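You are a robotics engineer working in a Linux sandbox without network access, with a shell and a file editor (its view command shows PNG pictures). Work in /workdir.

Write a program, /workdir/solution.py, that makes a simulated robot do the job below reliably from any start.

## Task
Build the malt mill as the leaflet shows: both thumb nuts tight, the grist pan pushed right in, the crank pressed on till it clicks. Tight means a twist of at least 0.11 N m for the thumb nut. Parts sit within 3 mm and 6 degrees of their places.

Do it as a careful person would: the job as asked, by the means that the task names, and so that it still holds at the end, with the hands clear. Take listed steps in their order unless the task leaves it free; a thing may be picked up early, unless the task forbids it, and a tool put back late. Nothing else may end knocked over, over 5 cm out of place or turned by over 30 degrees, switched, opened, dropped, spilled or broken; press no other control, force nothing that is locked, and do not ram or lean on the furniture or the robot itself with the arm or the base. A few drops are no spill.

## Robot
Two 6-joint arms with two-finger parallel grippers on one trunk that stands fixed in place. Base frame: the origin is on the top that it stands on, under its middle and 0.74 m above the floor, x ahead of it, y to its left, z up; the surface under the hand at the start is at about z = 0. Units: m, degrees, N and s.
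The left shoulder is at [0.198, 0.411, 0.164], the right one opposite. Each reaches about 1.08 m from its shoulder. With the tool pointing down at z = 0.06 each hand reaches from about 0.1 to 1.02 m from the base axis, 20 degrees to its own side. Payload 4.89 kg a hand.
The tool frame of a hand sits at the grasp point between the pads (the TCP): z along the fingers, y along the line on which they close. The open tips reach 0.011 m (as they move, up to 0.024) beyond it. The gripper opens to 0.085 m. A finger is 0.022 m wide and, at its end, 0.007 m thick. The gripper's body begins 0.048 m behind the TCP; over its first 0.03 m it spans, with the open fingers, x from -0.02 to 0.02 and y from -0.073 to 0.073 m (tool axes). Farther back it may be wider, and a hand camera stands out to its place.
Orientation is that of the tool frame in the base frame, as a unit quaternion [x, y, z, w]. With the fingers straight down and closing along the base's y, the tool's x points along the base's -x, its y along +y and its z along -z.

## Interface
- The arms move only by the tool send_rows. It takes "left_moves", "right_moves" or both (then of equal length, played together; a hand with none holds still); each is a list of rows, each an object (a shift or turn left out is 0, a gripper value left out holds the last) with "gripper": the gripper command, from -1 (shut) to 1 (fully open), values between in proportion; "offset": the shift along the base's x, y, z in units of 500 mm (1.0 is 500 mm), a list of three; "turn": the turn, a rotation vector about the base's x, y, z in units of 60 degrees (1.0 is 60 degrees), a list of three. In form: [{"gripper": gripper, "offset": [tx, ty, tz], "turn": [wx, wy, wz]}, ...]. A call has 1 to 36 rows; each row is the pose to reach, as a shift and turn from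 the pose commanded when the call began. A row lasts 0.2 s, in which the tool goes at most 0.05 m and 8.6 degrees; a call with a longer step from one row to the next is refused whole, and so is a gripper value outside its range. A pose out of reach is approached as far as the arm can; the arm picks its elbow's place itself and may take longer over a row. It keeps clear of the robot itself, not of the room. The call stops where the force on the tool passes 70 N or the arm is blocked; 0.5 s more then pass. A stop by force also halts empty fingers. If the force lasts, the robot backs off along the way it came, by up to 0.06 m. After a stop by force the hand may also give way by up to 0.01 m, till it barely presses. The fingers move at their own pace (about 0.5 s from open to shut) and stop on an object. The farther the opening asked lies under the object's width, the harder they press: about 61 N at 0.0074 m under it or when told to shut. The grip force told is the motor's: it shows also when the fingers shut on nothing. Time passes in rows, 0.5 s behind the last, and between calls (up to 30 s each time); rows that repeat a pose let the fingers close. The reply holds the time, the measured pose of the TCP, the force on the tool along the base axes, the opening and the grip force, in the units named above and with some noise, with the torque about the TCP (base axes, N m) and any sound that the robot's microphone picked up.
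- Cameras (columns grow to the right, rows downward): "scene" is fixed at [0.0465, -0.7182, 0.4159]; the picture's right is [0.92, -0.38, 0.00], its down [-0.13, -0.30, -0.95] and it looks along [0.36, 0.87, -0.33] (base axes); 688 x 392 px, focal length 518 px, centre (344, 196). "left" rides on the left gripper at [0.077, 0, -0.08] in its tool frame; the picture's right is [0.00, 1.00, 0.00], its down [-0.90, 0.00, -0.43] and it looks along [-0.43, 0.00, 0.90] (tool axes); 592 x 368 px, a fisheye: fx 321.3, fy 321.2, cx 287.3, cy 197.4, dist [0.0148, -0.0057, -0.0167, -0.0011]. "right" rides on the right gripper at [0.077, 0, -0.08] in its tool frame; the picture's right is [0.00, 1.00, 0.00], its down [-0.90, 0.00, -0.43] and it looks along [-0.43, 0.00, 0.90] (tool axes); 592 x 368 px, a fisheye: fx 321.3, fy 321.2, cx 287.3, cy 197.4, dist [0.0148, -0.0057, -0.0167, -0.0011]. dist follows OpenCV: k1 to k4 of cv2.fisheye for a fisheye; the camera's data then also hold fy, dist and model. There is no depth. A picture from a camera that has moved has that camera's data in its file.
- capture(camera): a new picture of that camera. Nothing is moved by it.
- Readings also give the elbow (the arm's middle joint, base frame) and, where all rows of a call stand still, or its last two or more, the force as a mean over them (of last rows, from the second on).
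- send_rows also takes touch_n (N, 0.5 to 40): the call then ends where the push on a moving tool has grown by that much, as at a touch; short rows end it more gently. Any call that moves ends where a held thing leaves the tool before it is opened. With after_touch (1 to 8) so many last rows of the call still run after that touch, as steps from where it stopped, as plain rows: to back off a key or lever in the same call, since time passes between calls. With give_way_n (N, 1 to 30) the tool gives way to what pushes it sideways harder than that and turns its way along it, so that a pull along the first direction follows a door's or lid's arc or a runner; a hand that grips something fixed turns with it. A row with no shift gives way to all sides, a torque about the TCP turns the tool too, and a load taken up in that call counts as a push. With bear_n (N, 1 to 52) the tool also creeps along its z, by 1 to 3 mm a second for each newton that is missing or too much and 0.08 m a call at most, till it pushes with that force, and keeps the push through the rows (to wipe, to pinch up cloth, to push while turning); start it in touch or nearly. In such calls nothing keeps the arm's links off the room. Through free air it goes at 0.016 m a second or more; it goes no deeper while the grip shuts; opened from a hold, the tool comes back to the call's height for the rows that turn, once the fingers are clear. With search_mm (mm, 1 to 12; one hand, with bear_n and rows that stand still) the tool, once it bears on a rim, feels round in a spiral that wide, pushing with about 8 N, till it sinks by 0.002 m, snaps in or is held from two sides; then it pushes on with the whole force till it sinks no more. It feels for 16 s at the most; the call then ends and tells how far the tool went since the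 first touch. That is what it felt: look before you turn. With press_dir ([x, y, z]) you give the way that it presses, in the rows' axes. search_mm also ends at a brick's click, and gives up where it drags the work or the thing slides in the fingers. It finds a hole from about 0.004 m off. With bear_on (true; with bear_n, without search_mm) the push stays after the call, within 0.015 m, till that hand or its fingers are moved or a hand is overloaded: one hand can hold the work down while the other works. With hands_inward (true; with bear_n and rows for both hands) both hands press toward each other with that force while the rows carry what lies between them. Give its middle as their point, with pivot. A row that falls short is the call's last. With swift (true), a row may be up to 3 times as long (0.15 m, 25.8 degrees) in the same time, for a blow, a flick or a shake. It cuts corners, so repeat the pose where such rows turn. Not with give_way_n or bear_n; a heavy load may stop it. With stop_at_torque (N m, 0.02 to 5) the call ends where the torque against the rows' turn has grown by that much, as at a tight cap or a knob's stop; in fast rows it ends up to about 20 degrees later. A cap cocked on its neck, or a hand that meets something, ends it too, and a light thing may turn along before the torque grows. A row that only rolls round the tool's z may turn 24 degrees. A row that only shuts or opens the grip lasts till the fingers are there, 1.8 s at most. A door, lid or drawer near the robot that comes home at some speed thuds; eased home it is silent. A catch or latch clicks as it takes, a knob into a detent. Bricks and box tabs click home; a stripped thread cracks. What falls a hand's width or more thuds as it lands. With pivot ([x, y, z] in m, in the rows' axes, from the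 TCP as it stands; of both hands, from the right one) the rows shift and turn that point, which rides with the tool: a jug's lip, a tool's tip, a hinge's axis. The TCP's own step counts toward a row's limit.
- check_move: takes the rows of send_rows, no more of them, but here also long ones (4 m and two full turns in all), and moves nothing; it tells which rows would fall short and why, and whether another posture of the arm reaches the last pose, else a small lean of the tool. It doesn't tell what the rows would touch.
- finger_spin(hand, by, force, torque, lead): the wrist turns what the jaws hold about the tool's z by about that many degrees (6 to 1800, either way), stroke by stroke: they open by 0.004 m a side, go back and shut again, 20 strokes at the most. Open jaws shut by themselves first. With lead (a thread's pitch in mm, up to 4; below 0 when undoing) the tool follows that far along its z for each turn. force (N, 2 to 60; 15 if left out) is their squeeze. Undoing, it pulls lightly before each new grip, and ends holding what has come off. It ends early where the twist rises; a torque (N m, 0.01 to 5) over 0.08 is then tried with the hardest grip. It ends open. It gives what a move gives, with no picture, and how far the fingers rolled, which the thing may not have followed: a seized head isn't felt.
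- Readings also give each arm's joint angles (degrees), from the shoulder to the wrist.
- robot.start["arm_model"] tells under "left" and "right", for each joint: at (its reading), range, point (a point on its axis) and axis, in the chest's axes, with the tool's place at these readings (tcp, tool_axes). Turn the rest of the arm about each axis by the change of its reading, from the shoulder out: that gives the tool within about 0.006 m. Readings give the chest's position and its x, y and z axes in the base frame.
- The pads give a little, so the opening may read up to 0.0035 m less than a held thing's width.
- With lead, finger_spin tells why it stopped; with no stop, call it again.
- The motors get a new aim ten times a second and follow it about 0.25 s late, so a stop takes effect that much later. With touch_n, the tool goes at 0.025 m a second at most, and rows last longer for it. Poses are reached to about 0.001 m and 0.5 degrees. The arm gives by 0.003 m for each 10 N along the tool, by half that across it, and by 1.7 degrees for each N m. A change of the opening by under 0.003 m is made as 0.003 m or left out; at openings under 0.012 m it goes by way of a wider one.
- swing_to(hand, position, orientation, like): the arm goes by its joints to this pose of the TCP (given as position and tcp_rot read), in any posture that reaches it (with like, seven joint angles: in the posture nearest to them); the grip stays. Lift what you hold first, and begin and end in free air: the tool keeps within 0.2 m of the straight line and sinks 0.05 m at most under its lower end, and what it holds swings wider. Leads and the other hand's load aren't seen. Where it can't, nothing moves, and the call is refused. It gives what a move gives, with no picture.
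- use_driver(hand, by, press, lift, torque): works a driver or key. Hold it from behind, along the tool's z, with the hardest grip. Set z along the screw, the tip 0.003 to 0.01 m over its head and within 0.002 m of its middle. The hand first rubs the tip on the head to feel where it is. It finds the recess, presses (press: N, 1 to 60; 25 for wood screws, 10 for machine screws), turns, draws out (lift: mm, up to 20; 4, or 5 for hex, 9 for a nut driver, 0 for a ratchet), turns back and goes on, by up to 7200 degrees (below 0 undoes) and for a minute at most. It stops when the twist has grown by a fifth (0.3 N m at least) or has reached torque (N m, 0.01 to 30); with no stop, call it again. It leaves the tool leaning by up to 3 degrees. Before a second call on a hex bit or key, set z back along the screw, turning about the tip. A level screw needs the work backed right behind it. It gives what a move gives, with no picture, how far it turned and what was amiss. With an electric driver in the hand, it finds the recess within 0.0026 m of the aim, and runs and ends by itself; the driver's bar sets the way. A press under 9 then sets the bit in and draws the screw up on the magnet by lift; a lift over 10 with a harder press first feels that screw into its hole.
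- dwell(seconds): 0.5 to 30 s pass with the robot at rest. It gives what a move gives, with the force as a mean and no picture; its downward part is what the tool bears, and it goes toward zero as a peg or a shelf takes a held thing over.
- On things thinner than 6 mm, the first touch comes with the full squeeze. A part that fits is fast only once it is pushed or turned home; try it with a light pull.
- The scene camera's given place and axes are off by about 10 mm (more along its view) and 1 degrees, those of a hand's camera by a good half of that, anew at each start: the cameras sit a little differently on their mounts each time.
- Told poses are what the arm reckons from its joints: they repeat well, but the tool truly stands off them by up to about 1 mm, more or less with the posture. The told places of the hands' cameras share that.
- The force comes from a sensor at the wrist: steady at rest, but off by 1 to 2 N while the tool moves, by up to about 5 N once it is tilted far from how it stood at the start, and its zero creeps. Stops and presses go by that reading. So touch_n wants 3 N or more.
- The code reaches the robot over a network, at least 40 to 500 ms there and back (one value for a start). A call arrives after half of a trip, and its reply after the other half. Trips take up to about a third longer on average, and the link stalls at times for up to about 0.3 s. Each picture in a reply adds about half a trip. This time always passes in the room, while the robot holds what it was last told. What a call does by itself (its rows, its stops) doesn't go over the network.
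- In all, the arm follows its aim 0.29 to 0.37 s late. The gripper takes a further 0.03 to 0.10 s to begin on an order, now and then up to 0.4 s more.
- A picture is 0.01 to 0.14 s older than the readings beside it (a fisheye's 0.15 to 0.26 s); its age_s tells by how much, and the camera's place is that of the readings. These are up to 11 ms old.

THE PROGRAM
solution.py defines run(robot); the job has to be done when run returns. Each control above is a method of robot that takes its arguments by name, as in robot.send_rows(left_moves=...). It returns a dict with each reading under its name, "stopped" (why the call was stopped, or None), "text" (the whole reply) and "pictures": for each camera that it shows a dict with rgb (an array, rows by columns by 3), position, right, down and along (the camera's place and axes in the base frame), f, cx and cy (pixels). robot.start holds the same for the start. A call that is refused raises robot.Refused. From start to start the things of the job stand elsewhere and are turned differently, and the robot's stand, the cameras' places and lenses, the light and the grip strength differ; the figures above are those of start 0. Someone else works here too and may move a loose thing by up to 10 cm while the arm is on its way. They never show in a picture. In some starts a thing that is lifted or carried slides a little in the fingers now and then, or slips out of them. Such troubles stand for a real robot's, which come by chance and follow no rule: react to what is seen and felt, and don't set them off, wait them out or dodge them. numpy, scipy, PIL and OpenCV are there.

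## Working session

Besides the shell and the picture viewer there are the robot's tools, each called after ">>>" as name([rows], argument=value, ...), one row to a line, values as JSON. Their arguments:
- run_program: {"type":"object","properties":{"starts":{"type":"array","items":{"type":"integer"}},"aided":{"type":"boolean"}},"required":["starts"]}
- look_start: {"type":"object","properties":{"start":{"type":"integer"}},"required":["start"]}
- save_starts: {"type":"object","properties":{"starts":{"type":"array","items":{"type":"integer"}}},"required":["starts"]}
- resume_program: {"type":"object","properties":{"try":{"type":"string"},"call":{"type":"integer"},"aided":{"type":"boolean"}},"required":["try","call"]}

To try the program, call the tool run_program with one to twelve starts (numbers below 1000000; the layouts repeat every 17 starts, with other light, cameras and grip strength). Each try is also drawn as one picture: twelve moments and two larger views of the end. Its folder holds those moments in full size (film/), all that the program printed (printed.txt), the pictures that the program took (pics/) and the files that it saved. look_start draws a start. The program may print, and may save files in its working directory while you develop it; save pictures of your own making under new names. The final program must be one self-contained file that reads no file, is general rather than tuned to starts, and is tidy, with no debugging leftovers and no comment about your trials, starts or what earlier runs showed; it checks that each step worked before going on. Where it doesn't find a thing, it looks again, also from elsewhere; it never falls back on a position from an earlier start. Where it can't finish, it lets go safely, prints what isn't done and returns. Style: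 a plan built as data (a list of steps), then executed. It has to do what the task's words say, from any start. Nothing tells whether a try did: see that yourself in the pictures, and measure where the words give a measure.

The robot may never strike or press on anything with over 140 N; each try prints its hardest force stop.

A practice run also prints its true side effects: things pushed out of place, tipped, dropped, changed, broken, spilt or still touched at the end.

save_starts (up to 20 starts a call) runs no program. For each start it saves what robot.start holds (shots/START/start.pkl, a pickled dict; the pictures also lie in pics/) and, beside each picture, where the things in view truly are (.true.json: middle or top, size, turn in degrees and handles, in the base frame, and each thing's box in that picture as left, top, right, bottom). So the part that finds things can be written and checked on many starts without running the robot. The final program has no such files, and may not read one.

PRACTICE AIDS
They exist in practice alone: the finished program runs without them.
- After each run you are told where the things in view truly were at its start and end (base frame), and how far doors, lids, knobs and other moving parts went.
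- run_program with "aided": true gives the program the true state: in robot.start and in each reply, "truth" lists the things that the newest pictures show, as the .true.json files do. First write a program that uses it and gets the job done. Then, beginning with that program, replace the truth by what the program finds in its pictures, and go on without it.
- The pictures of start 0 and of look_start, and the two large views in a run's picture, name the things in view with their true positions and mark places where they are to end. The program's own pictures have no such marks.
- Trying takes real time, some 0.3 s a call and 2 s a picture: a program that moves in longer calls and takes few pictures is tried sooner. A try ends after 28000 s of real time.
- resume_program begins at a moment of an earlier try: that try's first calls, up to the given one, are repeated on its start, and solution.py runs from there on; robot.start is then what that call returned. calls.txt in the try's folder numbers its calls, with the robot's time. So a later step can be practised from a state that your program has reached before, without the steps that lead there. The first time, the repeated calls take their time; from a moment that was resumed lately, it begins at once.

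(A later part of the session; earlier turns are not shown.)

```bash
cd /workdir && cat src/d_vision.py src/h_finding.py
```

```text
# ---------------------------------------------------------------- seeing

BLURS, DIRECTIONS = (2.0, 0.8), 8
TONE_SPREAD = np.array([0.15, 0.025, 0.035])
PLATE_MIDDLE, PLATE_HALF = np.array([0.06, 0.42]), np.array([0.101, 0.096])


def off_plate(points):
    """How far points lie beside the nearer of the arms' foot plates; below zero on it."""
    return (abs(np.stack([points[..., 0], abs(points[..., 1])], -1) - PLATE_MIDDLE) - PLATE_HALF).max(-1)


class View:
    """A picture of a hand camera. Its mount holds the camera's calibration, shared by all its views."""

    def __init__(self, picture, mount):
        self.image = cv2.GaussianBlur(np.asarray(picture["rgb"], np.float32), (0, 0), 0.6)
        self.told = shift(picture["position"])
        axes = np.c_[picture["right"], picture["down"], picture["along"]]
        self.told[:3, :3] = Rotation.from_matrix(axes).as_matrix()
        self.focal = np.array([picture["f"], picture.get("fy", picture["f"])])
        self.centre = np.array([picture["cx"], picture["cy"]])
        self.dist = picture.get("dist", np.zeros(4))
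        self.mount = mount
        self.blockers = []
        self.robot_depth = np.full(self.image.shape[:2], np.inf, np.float32)

    @property
    def pose(self):
        return self.told @ self.mount.error

    def project(self, points):
        p = apply(inv(self.pose), points)
        r = np.hypot(p[..., 0], p[..., 1]) + 1e-12
        angle = np.arctan2(r, p[..., 2])
        square, k = np.minimum(angle * angle, 1.7), self.dist
        bent = angle * (1 + square * (k[0] + square * (k[1] + square * (k[2] + square * k[3]))))
        return p[..., :2] * (bent / r)[..., None] * self.focal + self.centre

    @property
    def eye(self):
        return self.pose[:3, 3]

    @property
    def tool(self):
        return self.told @ inv(self.mount.told)

    def cover(self, spheres):
        """Notes where parts of the robot, given as spheres, stand in the picture."""
        sight = spheres[:, :3] - self.eye
        distance = np.linalg.norm(sight, axis=1)
        angle = np.arange(12)[:, None] * np.pi / 6
        for k in np.argsort(-distance):
            if sight[k] @ self.pose[:3, 2] > 0.2 * distance[k] and distance[k] > 1.3 * spheres[k, 3]:
                a = unit(np.cross(sight[k], self.pose[:3, 0]))
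                b = unit(np.cross(sight[k], a))
                rim = self.project(spheres[k, :3] + 1.1 * spheres[k, 3] * (np.cos(angle) * a + np.sin(angle) * b))
                cv2.fillConvexPoly(self.robot_depth, rim.round().astype(np.int32), float(distance[k]))

    def shows(self, points):
        height, width = self.image.shape[:2]
        u, v = np.moveaxis(self.project(points), -1, 0)
        depth = self.robot_depth[np.clip(v, 0, height - 1).astype(int), np.clip(u, 0, width - 1).astype(int)]
        return ((u > 4) & (u < width - 5) & (v > 4) & (v < height - 5)
                & (np.hypot(u - self.centre[0], v - self.centre[1]) < self.focal[0])
                & (np.linalg.norm(points - self.eye, axis=-1) < depth))

    @cached_property
    def ridges(self):
        """Maps (blur x direction x rows x columns, 0 to 255) of how clearly an edge of that direction passes."""
        gx, gy = (cv2.Scharr(self.image, -1, *order, scale=1 / 32) for order in ((1, 0), (0, 1)))
        xx, xy, yy = (cv2.GaussianBlur((a * b).sum(2), (0, 0), 0.6) for a, b in ((gx, gx), (gx, gy), (gy, gy)))
        level = np.linalg.norm(self.image, axis=2) + 60
        maps = np.zeros((len(BLURS), DIRECTIONS, *level.shape), np.uint8)
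        for k in range(DIRECTIONS):
            c, s = np.cos(k * np.pi / DIRECTIONS), np.sin(k * np.pi / DIRECTIONS)
            across = np.maximum(c * c * xx + 2 * c * s * xy + s * s * yy, 0)
            contrast = (np.maximum(np.sqrt(across) - np.sqrt(np.maximum(xx + yy - across, 0)), 0) / level) ** 2
            ridge = (contrast / (cv2.dilate(contrast.astype(np.float32), np.ones((3, 3))) + 0.03 ** 2)).astype(np.float32)
            for b, blur in enumerate(BLURS):
                wide = cv2.GaussianBlur(ridge, (0, 0), blur) * (0.8 + 0.3 * blur)
                maps[b, k] = np.minimum(255, 255 * wide)
        return maps

    def tones(self):
        """Brightness and two colour differences of each pixel, in units of their spread on a plain surface."""
        red, green, blue = np.moveaxis(np.log(self.image + 12), -1, 0)
        return np.dstack([(red + green + blue) / 3, red - green, green - blue]) / TONE_SPREAD

    def backdrops(self):
        """For the table and for the arms' foot plates: the pixels that should show it, and those that may."""
        height, width = self.image.shape[:2]
        pixels = (np.dstack(np.meshgrid(np.arange(width), np.arange(height))) - self.centre) / self.focal
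        angle = np.linalg.norm(pixels, axis=2) + 1e-9
        sight = np.dstack([pixels * (np.sin(angle) / angle)[..., None], np.cos(angle)]) @ self.pose[:3, :3].T
        ground = self.eye[:2] + sight[..., :2] * (self.eye[2] / np.maximum(-sight[..., 2:], 1e-3))
        beside, free = off_plate(ground), np.isinf(self.robot_depth) & (angle < 1)
        return {"table": (free & (beside > 0.01) & (abs(ground - [0.3, 0]) < [0.3, 0.6]).all(2), free),
                "plate": (free & (beside < -0.01), beside < 0.012)}

    @cached_property
    def oddness(self):
        """How unlike its backdrop each pixel looks, from 0 to 1."""
        tones = self.tones()
        u, v = np.meshgrid(np.linspace(-1, 1, tones.shape[1]), np.linspace(-1, 1, tones.shape[0]))
        terms = np.dstack([np.ones_like(u), u, v, u * u, u * v, v * v])
        distance = np.full(u.shape, 1e4)
        for name, (sure, possible) in self.backdrops().items():
            if name not in self.mount.backdrops:
                continue
            off = tones - self.mount.backdrops[name]
            sample, basis = off[::3, ::3][sure[::3, ::3]], terms[::3, ::3][sure[::3, ::3]]
            shading = np.zeros((6, 3))
            for spread in ((3, 1.5, 1.5), 1, 1, 1, 1):
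                weight = 1 / (1 + (((sample - basis @ shading) / spread) ** 2).sum(1, keepdims=True) / 2) ** 3
                shading = np.linalg.solve(basis.T @ (basis * weight) + np.diag([2, 20, 20, 20, 20, 20]),
                                          basis.T @ (sample * weight))
            grain = sample - basis @ shading
            grain = grain[(grain ** 2).sum(1) < 6]
            spread = (grain.T @ grain + 10 * np.eye(3)) / (len(grain) + 10) + np.diag([0.4, 0.32, 0.29]) ** 2
            off -= terms @ shading
            unlike = ((off @ np.linalg.inv(spread)) * off).sum(2)
            distance = np.where(possible, np.minimum(distance, unlike), distance)
        return (distance ** 2 / (distance ** 2 + 22 ** 2)).astype(np.float32)

    def unhidden(self, bodies):
        """1 for the pixels that show neither the robot nor one of the bodies, else 0."""
        hidden = np.isfinite(self.robot_depth).astype(np.uint8)
        for body in [blocker for blocker, _ in self.blockers] + list(bodies):
            for points in body.shape.outlines:
                points = body.world(points)
                ahead = unit(points - self.eye) @ self.pose[:3, 2] > 0.1
                if ahead.sum() > 2:
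                    cv2.fillConvexPoly(hidden, cv2.convexHull(self.project(points[ahead]).round().astype(np.int32)), 1)
        return 1 - cv2.dilate(hidden, np.ones((5, 5))).astype(np.float32)

    def colours(self, pixels):
        pixels = pixels.astype(np.float32)
        return cv2.remap(self.image, pixels[..., 0], pixels[..., 1], cv2.INTER_CUBIC,
                         borderMode=cv2.BORDER_REPLICATE)


@dataclass
class Mount:
    """A hand camera's told place on the tool, how it truly sits against that, and the tones of its backdrops."""
    told: np.ndarray
    error: np.ndarray = field(default_factory=lambda: np.eye(4))
    backdrops: dict = field(default_factory=dict)

    def learn_backdrops(self, views):
        for name in ("table", "plate"):
            sample = np.vstack([view.tones()[view.backdrops()[name][0]][::7] for view in views])
            if len(sample) > 50:
                sample = sample[::len(sample) // 1500 + 1]
                self.backdrops[name] = sample[(cdist(sample, sample) < 1.5).sum(1).argmax()]


class Outline:
    """The points on a body's edges that a view should show, and how they move in its picture."""

    def __init__(self, body, view, others=(), most=None):
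        eye = view.eye
        index = body.shape.seen_from(body.local(eye), most)
        points = body.world(body.shape.points[index])
        keep = view.shows(points)
        for other, margin in itertools.chain(view.blockers, ((other, 0.2 * MM) for other in others)):
            keep[keep] = ~other.hides(points[keep], eye, margin)
        self.view, self.index, self.points = view, index[keep], points[keep]
        self.pixels = view.project(self.points)
        self.slope = (view.project(self.points[:, None] + 1e-5 * np.eye(3)) - self.pixels[:, None]) / 1e-5
        along = np.einsum("ikj,ik->ij", self.slope, body.shape.along[self.index] @ body.pose[:3, :3].T)
        density = np.linalg.norm(self.slope, axis=(1, 2)) / np.sqrt(2)
        self.weight = body.shape.weight[self.index] * np.minimum(1, np.linalg.norm(along, axis=1) / density)
        self.along = unit(along)
        self.across = self.along[:, ::-1] * [1, -1]
        self.direction = (np.arctan2(*self.across.T[::-1]) * DIRECTIONS / np.pi).round().astype(int) % DIRECTIONS
        self.origin = body.pose[:3, 3]

    def flow(self, twists):
        """Pixel motions (points x twists x 2) for twists of the body, see play()."""
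        motion = (twists[:, :3] + np.cross(twists[:, 3:6], self.points[:, None])
                  + twists[:, 6:] * (self.points - self.origin)[:, None])
        return motion @ self.slope

    def score(self, moves, blur):
        """How much edge lies under the points after each set of moves (sets x points x 2)."""
        maps = self.view.ridges[blur]
        u, v = np.moveaxis(self.pixels + 0.5 + moves, -1, 0).astype(np.int32)
        return maps[self.direction, v.clip(0, maps.shape[1] - 1), u.clip(0, maps.shape[2] - 1)] @ self.weight / 255

    def nearest(self, reach):
        """For each point, how far across it the likeliest edge lies (pixels) and how clear that is."""
        if not len(self.index):
            return np.zeros(0), np.zeros(0)
        steps = np.arange(-np.ceil(reach) - 1.5, np.ceil(reach) + 1.51, 0.5)
        line = self.pixels[:, None] + self.across[:, None] * steps[:, None]
        a, b, c = (self.view.colours(line + side * self.along[:, None]) for side in (-1.0, 0.0, 1.0))
        mean = (a + b + c) / 3
        rise = np.linalg.norm(mean[:, 2:] - mean[:, :-2], axis=2)
        askew = np.linalg.norm(a - c, axis=2)[:, 2:-2] / 2
        contrast = np.maximum(0, rise[:, 1:-1] - askew) / (np.linalg.norm(mean[:, 2:-2], axis=2) + 60)
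        offsets = steps[2:-2]
        peak = (rise[:, 1:-1] >= rise[:, :-2]) & (rise[:, 1:-1] > rise[:, 2:]) & (abs(offsets) <= reach + 0.3)
        clear = peak * contrast ** 2 / (contrast ** 2 + 0.04 ** 2)
        best = (clear * np.exp(-(offsets / reach) ** 2)).argmax(1)
        row = np.arange(len(best))
        a, b, c = (rise[row, best + k] for k in range(3))
        fine = np.clip(0.5 * (a - c) / np.minimum(a - 2 * b + c, -1e-6), -0.5, 0.5)
        return offsets[best] + fine * 0.5, clear[row, best]


def trust(offset, clear, reach):
    return clear / (1 + (offset / (0.4 * reach)) ** 2) ** 2


def play(frame, shifts=(0, 0, 0), turns=(0, 0, 0), growth=0.0):
    """Twists (velocity at the base's origin, spin, growth) that span how far a body may lie off its pose:
    shifts (mm) along and turns (degrees) about the axes of a frame."""
    axes = frame[:3, :3].T
    spins = axes * np.radians(turns)[:, None]
    twists = np.r_[np.c_[axes * np.array(shifts)[:, None] * MM, np.zeros((3, 4))],
                   np.c_[np.cross(frame[:3, 3], spins), spins, np.zeros(3)], [[0, 0, 0, 0, 0, 0, growth]]]
    return twists[twists.any(1)]


def flat_play(body, shifts, degrees):
    return play(shift(body.middle), (shifts, shifts, 0), (0, 0, degrees))


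def twisted(body, twist):
    middle = body.middle
    pose = shift(middle + twist[:3] + np.cross(twist[3:6], middle)) @ turn(twist[3:6], np.degrees(1)) @ shift(-middle)
    return replace(body, pose=pose @ body.pose, scale=body.scale * (1 + twist[6]))


def search(body, views, twists, others=(), count=1500):
    """The pose within the play at which most of the body's edges lie on edges in the views."""
    outlines = [outline for outline in (Outline(body, view, others, 500) for view in views) if len(outline.index) > 5]
    if not outlines:
        return body
    flows = [outline.flow(twists) for outline in outlines]
    pixel = 1 / np.maximum(1, np.sqrt(np.concatenate([(flow ** 2).sum(2) for flow in flows]).mean(0)))
    random = np.random.default_rng(0)
    tries = random.uniform(-1, 1, (count, len(twists)))
    for blur, jitter, size in ((0, 1.2, 600), (0, 0.8, 600), (1, 0.5, 300), (1, 0.25, 150), (1, 0, 0)):
        scores = sum(outline.score(np.tensordot(tries, flow, (1, 1)), blur) for outline, flow in zip(outlines, flows))
        best = tries[np.argsort(-scores * (1 - 0.02 * (tries ** 2).mean(1)))[:max(1, size // 10)]]
        tries = np.r_[best, np.repeat(best, 9, 0) + random.normal(0, jitter, (9 * len(best), len(twists))) * pixel]
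        tries = tries.clip(-1.1, 1.1)
    return twisted(body, best[0] @ twists)


def refine(body, views, twists, others=(), reaches=(2.5, 2, 1.5, 1.5)):
    """The pose nearby at which the body's edges lie best on those in the views."""
    gone = np.zeros(len(twists))
    for reach in reaches:
        normal, push = np.eye(len(twists)), -gone
        for view in views:
            outline = Outline(body, view, others)
            offset, clear = outline.nearest(reach)
            weight = trust(offset, clear, reach) * outline.weight
            effect = np.einsum("ikj,ij->ik", outline.flow(twists), outline.across)
            normal, push = normal + effect.T @ (effect * weight[:, None]), push + effect.T @ (weight * offset)
        step = np.linalg.solve(normal, push)
        body, gone = twisted(body, step @ twists), gone + step
    return body


def tally(body, views, others=()):
    """How many of the body's edge points the views bear out, and how many they should show."""
    outlines = [Outline(body, view, others) for view in views]
    return (sum(trust(*outline.nearest(2), 2) @ outline.weight for outline in outlines),
            sum(outline.weight.sum() for outline in outlines))


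def support(body, views, others=()):
    """The share (0 to 1) of the body's edges that the views bear out."""
    found, total = tally(body, views, others)
    return found / (total + 10)


def fill(body, views):
    """How much the least striking pieces of the body stand out from the backdrop, from 0 to 1.
    The nuts are as dark as the foot plates, so nothing can be told of them there."""
    if body.kind == "thumb nut" and off_plate(body.middle) < 0.02:
        return 0.5
    pieces = []
    for core in body.shape.cores:
        points, values = body.world(core), []
        for view in views:
            u, v = view.project(points[view.shows(points)]).round().astype(int).T
            values += list(view.oddness[v, u])
        pieces.append(np.mean(values) if values else 1.0)
    return sorted(pieces)[len(pieces) // 5]


def fit(body, views, twists, others=()):
    return refine(search(body, views, twists, others), views, twists, others)


def fit_in_fingers(body, view):
    """The best fit of the ways in which a body's weight can slide and swing it between the pads."""
    pads, across = view.tool, view.tool[:3, 1]
    down = unit(across * across[2] - Z)
    pads[:3, :3] = np.c_[np.cross(across, down), across, down]
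    twists = play(pads, (1.5, 0.3, 6), (0.3, 12, 0.3))
    return max(fit(body, [view], twists), refine(body, [view], twists), key=lambda option: support(option, [view]))


def calibrate(body, views):
    """Fits the pose and scale of an upright body, and with them the mount of the camera that took the views."""
    mount = views[0].mount
    rough = play(shift(body.middle), (12, 12, 0), (0, 0, 3), 0.06)
    guides = [fit(search(body, [view], rough, count=6000), [view], play(shift(body.middle), (2, 2, 5), (1.5, 1.5, 1.5)))
              for view in views]
    marks = [view.project(guide.world(body.shape.points)) for view, guide in zip(views, guides)]
    sureness = [support(guide, [view]) ** 2 for view, guide in zip(views, guides)]
    for step, reach in enumerate((30, 10, 5, 3, 2.5, 2, 1.5, 1.5, 1.5)):
        twists = play(shift(body.middle), (10, 10, 10), (0, 0, 3), 0.03)
        normal, push = np.eye(11), np.zeros(11)
        for view, mark, sure in zip(views, marks, sureness):
            outline = Outline(body, view)
            if step < 4:
                offset, clear = ((mark[outline.index] - outline.pixels) * outline.across).sum(1), sure
            else:
                offset, clear = outline.nearest(reach)
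            weight = trust(offset, clear, reach) * outline.weight
            flow = np.concatenate([outline.flow(twists), -outline.flow(play(view.pose, (5, 5, 5), (1, 1, 1)))], 1)
            effect = np.einsum("ikj,ij->ik", flow, outline.across)
            normal, push = normal + effect.T @ (effect * weight[:, None]), push + effect.T @ (weight * offset)
        change = np.linalg.solve(normal, push)
        body = twisted(body, change[:5] @ twists)
        mount.error = mount.error @ nudge(np.eye(4), np.r_[5 * MM * change[5:8], np.radians(change[8:11])])
    return body


# ---------------------------------------------------------------- finding things on the table

CELL = 0.003
LEVELS = np.array([4, 10, 19, 29, 42, 62, 85]) * MM
GRID = np.dstack(np.meshgrid(np.arange(-0.15, 0.9, CELL), np.arange(-0.84, 0.84, CELL), indexing="ij"))


def least_support(kind):
    """The rollers are so shiny that few of their edges show."""
    return 0.15 if "roller" in kind else 0.25


def evidence(body, views, others):
    return support(body, views, others) * (0.5 + fill(body, views)) / 1.5


def gone(body, views, others):
    """Whether views that should show a body well don't bear it out."""
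    found, total = tally(body, views, others)
    least = 0.6 * least_support(body.kind)
    if total < 45 or found > 2 * least * total:
        return False
    body = fit(body, views, flat_play(body, 3, 3), others)
    return support(body, views, others) < least or fill(body, views) < 0.15


def within(area, point):
    return area[tuple(np.clip(((point[:2] - GRID[0, 0]) / CELL).round().astype(int), 0, np.array(area.shape) - 1))]


def footprint(body):
    """The body's outline on the table, in millimetres."""
    return cv2.convexHull((body.world(body.shape.corners)[:, :2] / MM).astype(np.float32))


def overlap(a, b):
    """Whether two bodies claim the same part of the table."""
    small, large = sorted((footprint(a), footprint(b)), key=cv2.contourArea)
    spots = (small.mean(0) + small[:, 0]) / 2
    return np.mean([cv2.pointPolygonTest(large, spot.tolist(), False) > 0 for spot in spots]) > 0.6


def cells_under(body, margin):
    """Which cells of the grid lie under a body or within the margin of it."""
    cells = np.zeros(GRID.shape[:2], np.uint8)
    outline = ((footprint(body) * MM - GRID[0, 0]) / CELL)[..., ::-1].round().astype(np.int32)
    cv2.fillConvexPoly(cells, outline, 1)
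    return cv2.polylines(cells, [outline], True, 1, round(2 * margin / CELL)) > 0


@cache
def stencil(rest):
    """Spots (x, y, level) that a part covers as seen from anywhere above, and spots around it that it doesn't."""
    body, random = rest.body((0, 0, 0), 0, 1.0), np.random.default_rng(0)
    corners = body.world(body.shape.corners)
    margin = 0.011 + 0.1 * body.radius
    spots = random.uniform(corners.min(0)[:2] - margin, corners.max(0)[:2] + margin, (2500, 2))
    level = random.choice(np.flatnonzero(LEVELS < corners[:, 2].max()), len(spots))
    points = np.c_[spots, LEVELS[level]]
    sights = [Z] + [apply(turn(Z, bearing), [0.6, 0, 1]) for bearing in range(0, 360, 60)]
    covered = sum(body.hides(points - sight * points[:, 2:], 2 * sight, 0) for sight in sights)
    spots = np.c_[spots, level]
    return spots[covered == len(sights)][:60], spots[covered <= 1][:60]


class Chart:
    """For spots at some levels above the table: how much they stand out from it, over all views that show them."""

    def __init__(self, views, table, known=()):
        self.views, self.table, self.known = views, table, list(known)
        odd, seen = np.zeros((2, len(LEVELS), *GRID.shape[:2]), np.float32)
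        for view in views:
            unhidden = view.unhidden(known)
            maps = np.dstack([view.oddness * unhidden, unhidden])
            for level, height in enumerate(LEVELS):
                points = np.dstack([GRID[::2, ::2], np.full(GRID[::2, ::2].shape[:2], table + height)])
                nearness = (0.3 / np.linalg.norm(points - view.eye, axis=2)) ** 2
                fields = cv2.pyrUp(np.dstack([view.project(points), nearness]).astype(np.float32))
                fields = fields[:GRID.shape[0], :GRID.shape[1]]
                found = cv2.remap(maps, fields[..., 0], fields[..., 1], cv2.INTER_LINEAR)
                odd[level] += found[..., 0] * np.minimum(fields[..., 2], 1)
                seen[level] += found[..., 1] * np.minimum(fields[..., 2], 1)
        self.odd = (odd + 0.01) / (seen + 0.03)
        self.seen = seen[0] > 0.15

    def bare_table(self):
        """The largest patch of cells that show nothing but the table."""
        bare = cv2.morphologyEx(((self.odd[0] < 0.3) & self.seen).astype(np.uint8), cv2.MORPH_OPEN, np.ones((5, 5)))
        _, labels, sizes, _ = cv2.connectedComponentsWithStats(bare)
        return labels == 1 + sizes[1:, cv2.CC_STAT_AREA].argmax()

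    def matches(self, rest, scale, area):
        """The best places for a part lying in that way: for each, the bodies that fit there about equally well."""
        inside, outside = stencil(rest)
        radius = SHAPES[rest.kind].radius
        anchor = inside[np.linalg.norm(inside[:, :2] - inside[:, :2].mean(0), axis=1).argmin()]
        spots = np.r_[inside, outside]
        weights = np.r_[np.full(len(inside), 1 / len(inside)), np.full(len(outside), -1 / len(outside))]
        stride = 1 + (radius > 0.07) + (radius > 0.2)
        cells = np.argwhere(((self.odd[int(anchor[2])] > 0.5) & area)[::stride, ::stride]) * stride
        if not len(cells):
            return
        step = np.clip(np.degrees(0.008 / radius), 4, 22.5)
        yaws = np.linspace(0, rest.period, int(np.ceil(rest.period / step)), endpoint=False)
        border = int(2 * radius / CELL) + 10
        odd = np.pad(self.odd, ((0, 0), (border, border), (border, border)), constant_values=0.5)
        base = np.ravel_multi_index((0, *(cells + border).T), odd.shape)
        scores = np.zeros((len(yaws), len(cells)))
        for k, yaw in enumerate(yaws):
            offsets = ((spots[:, :2] - anchor[:2]) @ turn(Z, yaw)[:2, :2].T * scale / CELL).round()
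            offsets = (spots[:, 2] * odd[0].size + offsets @ [odd.shape[2], 1]).astype(int)
            scores[k] = odd.ravel()[base[:, None] + offsets] @ weights
        for _ in range(4 if radius > 0.04 else 10):
            best = scores.max()
            if best < 0.28:
                return
            near = np.flatnonzero(np.linalg.norm(cells - cells[scores.max(0).argmax()], axis=1) * CELL < min(0.8 * radius, 0.04))
            by_yaw, where = scores[:, near].max(1), near[scores[:, near].argmax(1)]
            peak = (by_yaw >= np.maximum(np.roll(by_yaw, 1), np.roll(by_yaw, -1))) | (radius < 0.025)
            places = [np.r_[GRID[tuple(cells[cell])] - turn(Z, yaw)[:2, :2] @ anchor[:2] * scale, self.table]
                      for cell, yaw in zip(where, yaws)]
            yield [rest.body(places[k], yaws[k], scale) for k in np.flatnonzero(peak & (by_yaw > best - 0.17))], step
            scores[:, near] = 0

    def rims(self, rest, scale, area):
        """Like matches, for a round part on the foot plates, by its edges alone."""
        found = []
        for place in GRID[::8, ::8][(area & self.seen & (off_plate(GRID) < 0.02))[::8, ::8]]:
            body = rest.body(np.r_[place, self.table], 0, scale)
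            views = self.best_views(body, 3)
            body = search(body, views, flat_play(body, 13, 0), self.known, 800)
            found.append((support(body, views, self.known), body))
        return [([body], 0) for share, body in sorted(found, key=lambda option: -option[0])[:4] if share > 0.25]

    def best_views(self, body, count):
        def worth(view):
            points = body.world(body.shape.points[::len(body.shape.points) // 40 + 1])
            shown = view.shows(points)
            for other in self.known:
                shown &= ~other.hides(points, view.eye, 0)
            return shown.mean() ** 2 / max(np.linalg.norm(body.middle - view.eye), 0.2)

        worths = np.array([worth(view) for view in self.views])
        return [self.views[k] for k in np.argsort(-worths)[:count] if worths[k] > 0.3 * worths.max() > 0]

    def candidates(self, rest, scale, area, rough=False, thorough=True):
        """Bodies lying in that way, each with its evidence."""
        rims = self.rims(rest, scale, area) if thorough and rest.period == 1 and not rest.flips else []
        for bodies, step in [*self.matches(rest, scale, area), *rims]:
            views = self.best_views(bodies[0], 1 if rough else 3)
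            slack = 2 + 8 * rough + 0.12 * bodies[0].radius / MM

            def freedom(body):
                return play(shift(body.middle), (slack, slack, 0), (0, 0, (9 + 0.3 * step) * (rest.period > 1)), 0.06 * rough)

            if len(bodies) > 3:
                bodies = [search(body, views[:1], freedom(body), self.known, 400) for body in bodies]
                bodies = sorted(bodies, key=lambda body: -support(body, views, self.known))[:3]
            for body in bodies:
                body = search(body, views, freedom(body), self.known, int(300 * slack))
                body = fit(body, views, 0.3 * freedom(body), self.known)
                share = evidence(body, views, self.known)
                note("candidate", rest.kind, rest.about_x, rest.about_y, (body.middle * 1e3).round(), share, fill(body, views))
                if rough or fill(body, views) > 0.3 and within(area, body.middle):
                    yield share, body

    def find(self, wanted, scale, area, rough=False):
        """Up to so many bodies of each kind: first all that are beyond doubt, then the likeliest for the rest."""
        found = []
        for flips, sure in ((0, True), (2, True), (2, False)):
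            for kind, count in wanted.items():
                missing = count - sum(body.kind == kind for body in found)
                rests = [rest for rest in RESTS if rest.kind == kind and rest.flips <= flips and missing]
                options = [(share * 0.85 ** (rest.flips + 3 * rest.rare), share, body)
                           for rest in rests for share, body in self.candidates(rest, scale, area, rough, not sure)]
                for _, share, body in sorted(options, key=lambda option: -option[0]):
                    enough = least_support(kind) * (1.45 if sure else 0.88)
                    if missing and share > enough and not any(overlap(body, other) for other in self.known):
                        found.append(body)
                        self.known.append(body)
                        missing, area = missing - 1, area & ~cells_under(body, 0.0045)
        return found
```

```bash
cd /workdir && cat src/i_looking.py; sed -n 60,103p src/c_parts.py
```

```text
# ---------------------------------------------------------------- looking

VANTAGES = np.array([turn(Z, yaw) @ DOWN @ turn(Y, pitch) @ turn(X, roll)
                     for yaw in range(0, 360, 30) for pitch in (-20, 0, 20, 40) for roll in (-20, 0, 20)])
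FIRST_SPOTS = [(0.45, 0.42), (0.15, 0.2), (0.3, -0.03), (0.5, 0.05)]
CLOSE_SPOTS = [(0.25, 0.56), (0.48, 0.48), (0.3, 0.33), (0.1, 0.2), (0.28, 0.08), (0.5, 0.16)]
CALIBRATION_VIEWS = [(0.34, 0), (0.17, 55), (0.16, 0), (0.3, 42), (0.17, 55), (0.16, 42), (0.17, 0)]


def half_turned(body):
    return [body.at(body.pose @ way) for way in HALF_TURN]


class Lookout:
    """Takes the hand cameras to where they see well, and keeps the bench up to date."""

    def __init__(self, rig):
        self.rig, self.bench = rig, rig.bench
        self.doubted = set()

    def look_at(self, target, distance, hands=HANDS, slant=0, unlike=(), subjects=()):
        """A list with one view of the target, about that slanted and unlike the given views; empty if none is free."""
        rig, cameras = self.rig, VANTAGES @ CAMERA
        sights = unit(cameras[:, :3, :3] @ [0, -0.1, 1])
        tools = VANTAGES.copy()
        tools[:, :3, 3] = target - distance * sights - cameras[:, :3, 3]
        tools[:, :3, 3] += sights * (rig.rise(tools) / sights[:, 2])[:, None]
        eyes = tools[:, :3, 3] + cameras[:, :3, 3]
        cost = abs(np.degrees(np.arccos(-sights[:, 2])) - slant) / 12 + tilt(tools) / 40
        for body in self.bench.things(*subjects):
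            cost += 6 * body.hides(eyes, target, 0.008)
        for view in unlike:
            likeness = np.einsum("nij,ij->n", cameras[:, :3, :3], view.pose[:3, :3]) - 3
            cost += 2 * np.exp(likeness / 0.8) + np.exp(-(np.linalg.norm(eyes - view.eye, axis=1) / (0.5 * distance)) ** 2)
        options = []
        for hand in hands:
            joints = rig.arms[hand].solve(tools)
            free = rig.clearance(hand, joints, beside=PARKINGS, least=0.02)
            for k in np.flatnonzero(free > 0):
                spheres = np.r_[rig.robot_spheres(hand, joints[k])[:WRIST], rig.robot_spheres(other(hand))[:SHOULDER]]
                offsets = spheres[:, :3] - target
                along = np.clip(-offsets @ sights[k], 0, distance)
                hidden = (np.linalg.norm(offsets + along[:, None] * sights[k], axis=1) < spheres[:, 3] + 0.01).any()
                options.append((cost[k] + 6 * hidden - 20 * free[k] + abs(joints[k] - rig.joints(hand)).max() / 120
                                + (not rig.parked(other(hand))) + max(0, -4 * rig.arms[hand].side * target[1]), hand, k))
        for _, hand, k in sorted(options)[:3]:
            with suppress(NoWay):
                rig.make_way(hand, tools[k])
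                rig.reach(hand, tools[k])
                return [rig.capture(hand)]
        return []

    def look_round(self, target, distances, slant=25, **choice):
        views = []
        for distance in distances:
            views += self.look_at(target, distance, slant=slant, unlike=views, **choice)
        return views

    def sweep(self, spots, distance, slant=0):
        """Views of spots on each hand's side of the table."""
        return [view for hand, arm in self.rig.arms.items() for x, y in spots
                for view in self.look_at(np.array([x, y * arm.side, self.bench.table]), distance, [hand], slant)]

    # -------- the first look

    def survey(self):
        """Finds the frame and the tall things from high up, calibrates the cameras, then finds the parts."""
        rig, bench = self.rig, self.bench
        for hand in HANDS:
            if rig.tool(hand)[2, 3] < bench.unseen + 0.06:
                rig.line(hand, shift(0, 0, bench.unseen + 0.07 - rig.tool(hand)[2, 3]) @ rig.tool(hand))
        views, tall = [], {}
        for slant in (0, 20, 10):
            views += self.sweep(FIRST_SPOTS, 0.47 + 0.002 * slant, slant)
            for mount in rig.mounts.values():
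                mount.learn_backdrops([view for view in views if view.mount is mount])
            chart = Chart(views, bench.table, [MAST])
            self.map_table(chart)
            tall = {body.kind: body for body in chart.find({"frame": 1, "leaflet": 1, "hopper": 1}, 1.0, bench.area, True)}
            note("tall", [(kind, show(body.pose), body.scale) for kind, body in tall.items()], "wall", bench.wall)
            if "frame" in tall and "leaflet" in tall:
                break
        if "frame" not in tall:
            raise Setback("the mill frame wasn't found")
        bench.unseen = 0.045 if "hopper" in tall else 0.11
        bench.frame, bench.fixtures = tall.pop("frame"), [MAST, *tall.values()]
        self.calibrate_cameras()
        near = self.sweep(CLOSE_SPOTS, 0.33)
        views += near
        chart = Chart(views, bench.table, [MAST])
        self.map_table(chart)
        bench.fixtures = [MAST]
        if "leaflet" in tall:
            leaflet = tall["leaflet"].at(self.on_table(tall["leaflet"].pose))
            leaflet = fit(leaflet, chart.best_views(leaflet, 5), play(shift(leaflet.middle), (25, 25, 0), (0, 0, 4), 0.06))
            bench.fixtures.append(leaflet)
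            bench.area &= ~cells_under(leaflet.at(leaflet.pose @ shift(0, 0.03, 0)), 0.025)
        self.take_stock(views)
        if self.missing():
            self.take_stock(views + self.sweep(CLOSE_SPOTS, 0.28, 25))
        bench.unseen = 0.0
        rollers = [part for part in bench.loose if "roller" in part.kind and part.middle[2] > bench.table + 0.018]
        if rollers:
            middle = np.mean([roller.pose[:3, 3] for roller in rollers], 0)
            bench.fixtures.append(Body(CRADLE, shift(middle - rollers[0].pose[:3, 3]) @ rollers[0].pose, bench.frame.scale, "cradle"))

    def on_table(self, pose):
        return shift(0, 0, self.bench.table - pose[2, 3]) @ pose

    def map_table(self, chart):
        bare = chart.bare_table()
        outline = cv2.convexHull(np.argwhere(bare)[:, ::-1].astype(np.int32))
        self.bench.area = cv2.erode(cv2.fillConvexPoly(np.zeros(bare.shape, np.uint8), outline, 1), np.ones((9, 9))) > 0
        normals = np.array([turn(Z, angle)[:3, 0] for angle in range(-20, 21)])
        inner, outer = np.percentile(GRID[bare] @ normals[:, :2].T, (94, 99.5), 0)
        straightest = np.argmin(outer - inner)
        self.bench.wall = normals[straightest], outer[straightest]

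    def calibrate_cameras(self):
        """Calibrates each hand's camera on the frame, with more views till both agree on where it stands."""
        bench, views = self.bench, {hand: [] for hand in HANDS}
        for _ in range(3):
            frames = []
            for hand, own in views.items():
                for distance, slant in CALIBRATION_VIEWS:
                    own += self.look_at(bench.frame.world([0, 0, 0.08]), distance, [hand], slant, own, [bench.frame])
                self.rig.mounts[hand].error = np.eye(4)
                frames.append(max(half_turned(calibrate(bench.frame, own)), key=lambda body: support(body, own)))
                note("calibrated", hand, [tilt(view.tool).round() for view in own], show(frames[-1].pose), frames[-1].scale, show(own[0].mount.error), [support(b, own) for b in half_turned(frames[-1])])
            both = sum(views.values(), [])
            bench.frame = max(frames, key=lambda body: support(body, both))
            if apart(frames[0].pose, frames[1].pose)[0] < 2.5 * MM and min(map(support, frames, views.values())) > 0.33:
                bench.table = np.mean([frame.pose[2, 3] for frame in frames])
                bench.frame.pose, bench.frame.scale = self.on_table(bench.frame.pose), np.mean([frame.scale for frame in frames])
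                return
        raise Setback("the cameras couldn't be calibrated on the frame")

    # -------- loose parts

    def missing(self):
        bench = self.bench
        kinds = [part.kind for part in [*bench.loose, *bench.mounted.values(), *filter(None, self.rig.held.values())]]
        return {kind: count - kinds.count(kind) for kind, count in COUNTS.items() if count > kinds.count(kind)}

    def take_stock(self, views):
        """Forgets the parts that the views show to be gone, and looks in them for all that are missing."""
        bench = self.bench
        bench.loose = [part for part in bench.loose if not gone(part, views, bench.things(part))]
        bench.loose += Chart(views, bench.table, bench.things()).find(self.missing(), bench.frame.scale, bench.area)
        note("stock", [(part.kind, (part.middle * 1e3).round().tolist()) for part in bench.loose], "missing", self.missing())

    def take_sure_stock(self, views):
        """Takes stock, and adds close views of what is newly found, till they bear all of it out."""
        bench = self.bench
        for _ in range(4):
            known = list(bench.loose)
            self.take_stock(views)
            closer = {part: self.look_at(part.middle, 0.18 + part.radius, slant=25, subjects=[part])
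                      for part in bench.loose if part not in known}
            views += sum(closer.values(), [])
            false = [part for part, close in closer.items() if gone(part, close, bench.things(part))]
            bench.loose = [part for part in bench.loose if part not in false]
            if not false:
                return

    def look_for(self, kind, place):
        """Looks for a missing part, first around a place and then all over the table."""
        place, views = np.r_[place[:2], self.bench.table], []
        for looks in (lambda: self.look_round(place, (0.3, 0.3, 0.3), 20), lambda: self.sweep(CLOSE_SPOTS, 0.33),
                      lambda: self.sweep(CLOSE_SPOTS + FIRST_SPOTS, 0.3, 30)):
            views += looks()
            self.take_sure_stock(views)
            if kind in self.missing():
                self.search_seat(kind)
            if kind not in self.missing():
                return

    def search_seat(self, kind):
        """Looks whether a part of that kind lies loose in or on an empty seat for one."""
        bench = self.bench
        parts = [bench.placed(at_seat(step, bench.frame.scale)) for step in PLAN if step.kind == kind and step.name not in bench.mounted]
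        views = self.look_round(parts[0].middle, (0.2, 0.2), 35, subjects=[bench.frame])
        seen, share = max((self.seated(part, views) for part in parts), key=lambda found: found[1])
        if share > 1.4 * least_support(kind):
            bench.loose.append(seen)

    def review(self, views, *without):
        """Makes sure that nobody has moved the parts that the views show; each is doubted only once a step."""
        for part in [self.bench.frame, *self.bench.loose]:
            if part not in self.doubted.union(without) and gone(part, views, self.bench.things(part) + self.rig.loads()):
                self.doubted.add(part)
                raise Doubt(part)

    def inspect(self, part):
        """Makes sure from close by how a loose part lies; a part that isn't there is forgotten."""
        bench, others = self.bench, self.bench.things(part)
        views = self.look_round(part.middle, [0.16 + part.radius] * 2, subjects=[part])
        guesses = [part] if bench.on_frame(part) else half_turned(part)
        options = [fit(guess, views, flat_play(part, 5, 10), others) for guess in guesses]
        shares = [evidence(option, views, others) for option in options]
        if not bench.on_frame(part) and (part.pose[2, 2] < 0.9 or max(shares) < 0.4):
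            chart = Chart(views, bench.table, others)
            near = bench.area & (np.linalg.norm(GRID - part.middle[:2], axis=2) < part.radius + 0.015)
            for rest in RESTS:
                for share, body in chart.candidates(rest, part.scale, near) if rest.kind == part.kind else ():
                    options.append(body)
                    shares.append(0.97 * share)
        best = options[np.argmax(shares)]
        note("inspected", part.kind, show(best.pose), "moved", apart(part.pose, best.pose), np.array(shares), fill(best, views))
        if max(shares) < least_support(part.kind) or fill(best, views) < 0.2:
            bench.loose.remove(part)
            raise Lost(f"the {part.kind} isn't where it was seen", part.kind, part.middle)
        part.pose = best.pose
        self.review(views, part)

    # -------- the frame and what is mounted on it

    def track_frame(self, views, held=()):
        """Fits the frame anew if the views show enough of it."""
        bench = self.bench
        frame, others = bench.frame.at(self.on_table(bench.frame.pose)), bench.things(bench.frame) + list(held)
        if tally(frame, views, others)[1] < 60:
            return
        tight = play(shift(frame.middle), (1, 1, 0.5), (0, 0, 1))
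        best = refine(frame, views, tight, others)
        for reach in (2.5, 12):
            if reach < 5 or support(best, views, others) < 0.4:
                moved = refine(search(frame, views, flat_play(frame, reach, reach / 2), others), views, tight, others)
                best = moved if support(moved, views, others) > 1.1 * support(best, views, others) else best
        note("frame", show(inv(bench.frame.pose) @ best.pose), support(best, views, others))
        if support(best, views, others) < 0.25:
            raise Doubt(bench.frame)
        bench.frame.pose = best.pose

    def find_frame(self):
        bench, views = self.bench, []
        for distance in (0.38, 0.45):
            views += self.look_round(bench.frame.middle, [distance] * 3, 15, subjects=[bench.frame])
            chart = Chart(views, bench.table, bench.fixtures)
            found = [body for frame in chart.find({"frame": 1}, bench.frame.scale, bench.area) for body in half_turned(frame)]
            if found:
                bench.frame.pose = min(found, key=lambda body: apart(body.pose, bench.frame.pose)[1]).pose
                self.track_frame(views)
                return
        raise Setback("the mill frame wasn't found again")

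    def seated(self, part, views):
        """A mounted part as the views show it, and its support; it counts as off its seat only if that fits clearly better."""
        others = [body for body in self.bench.things() if apart(body.pose, part.pose)[0] > MM or body.kind != part.kind]
        spin = 0 if "roller" in part.kind else 1
        best = refine(part, views, play(part.pose, (0.5, 0.5, 0.3), (0.5 * spin, 0.5, 0.5)), others)
        astray = fit(part, views, play(shift(part.middle), (5, 5, 10), (10, 10, 10)), others)
        shares = [support(body, views, others) for body in (best, astray)]
        note("seated", part.kind, len(views), show(inv(part.pose) @ best.pose), show(inv(part.pose) @ astray.pose), np.array(shares))
        return (astray, shares[1]) if shares[1] > 1.3 * shares[0] else (best, shares[0])
                  np.vstack([circle(2, 100, 28, (-5, 0), 8), circle(2, 1200, 34, (-215, 0), 8)])], step=50)


SHAFT_END = lathe(0, [(66.8, 4), (93, 4)], sides=16)
SHAPES = {"frame": frame_shape(), "bearing": bearing_shape(), "idle roller": roller_shape(),
          "drive roller": roller_shape(SHAFT_END), "keeper bar": bar_shape(), "thumb nut": nut_shape(),
          "crank": crank_shape(), "hopper": hopper_shape(), "pan": pan_shape(), "leaflet": leaflet_shape()}

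COUNTS = {"hopper": 1, "pan": 1, "crank": 1, "drive roller": 1, "idle roller": 1, "keeper bar": 2, "bearing": 4, "thumb nut": 2}
CRADLE = Shape([box((-39, 39), (-54, 54), (-20.5, -9.5))], step=20)


@dataclass(frozen=True)
class Rest:
    """A way for a part to lie: turned about its x and y, on a support of that height (mm). It looks the same
    again after a turn by the period, and takes so many flips to stand as it is mounted. It is rare if the part
    has a support of its own elsewhere."""
    kind: str
    about_x: float = 0
    about_y: float = 0
    period: float = 360
    flips: int = 0
    support: float = 0
    rare: bool = False

    def body(self, place, yaw, scale):
        shape, lying = SHAPES[self.kind], turn(X, self.about_x) @ turn(Y, self.about_y)
        height = (self.support * MM - apply(lying, shape.corners)[:, 2].min()) * scale
        middle = apply(lying, shape.middle) * scale
        return Body(shape, shift(place) @ turn(Z, yaw) @ shift(-middle[0], -middle[1], height) @ lying, scale, self.kind)


RESTS = [Rest("frame"), Rest("leaflet"),
         Rest("bearing", period=180), Rest("bearing", 90, flips=1), Rest("bearing", 0, 90, flips=1),
         Rest("bearing", 180, period=180, flips=2),
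         Rest("idle roller", period=180, rare=True), Rest("idle roller", period=180, support=6),
         Rest("drive roller", rare=True), Rest("drive roller", support=6),
         Rest("keeper bar", period=180), Rest("keeper bar", 0, 90, flips=1), Rest("keeper bar", 180, period=180, flips=2),
         Rest("thumb nut", period=1), Rest("thumb nut", 90, flips=1), Rest("thumb nut", 180, period=1, flips=2),
         Rest("crank", 90), Rest("crank", -90), Rest("crank", 0, -77, flips=1), Rest("crank", 0, 127, flips=1),
         Rest("hopper", period=180), Rest("hopper", 0, 90, flips=1), Rest("hopper", 74.2, flips=1),
         Rest("hopper", 180, period=180, flips=2),
         Rest("pan"), Rest("pan", 0, 90, flips=1), Rest("pan", 0, -90, flips=1), Rest("pan", -90, flips=1),
         Rest("pan", 180, flips=2)]
```

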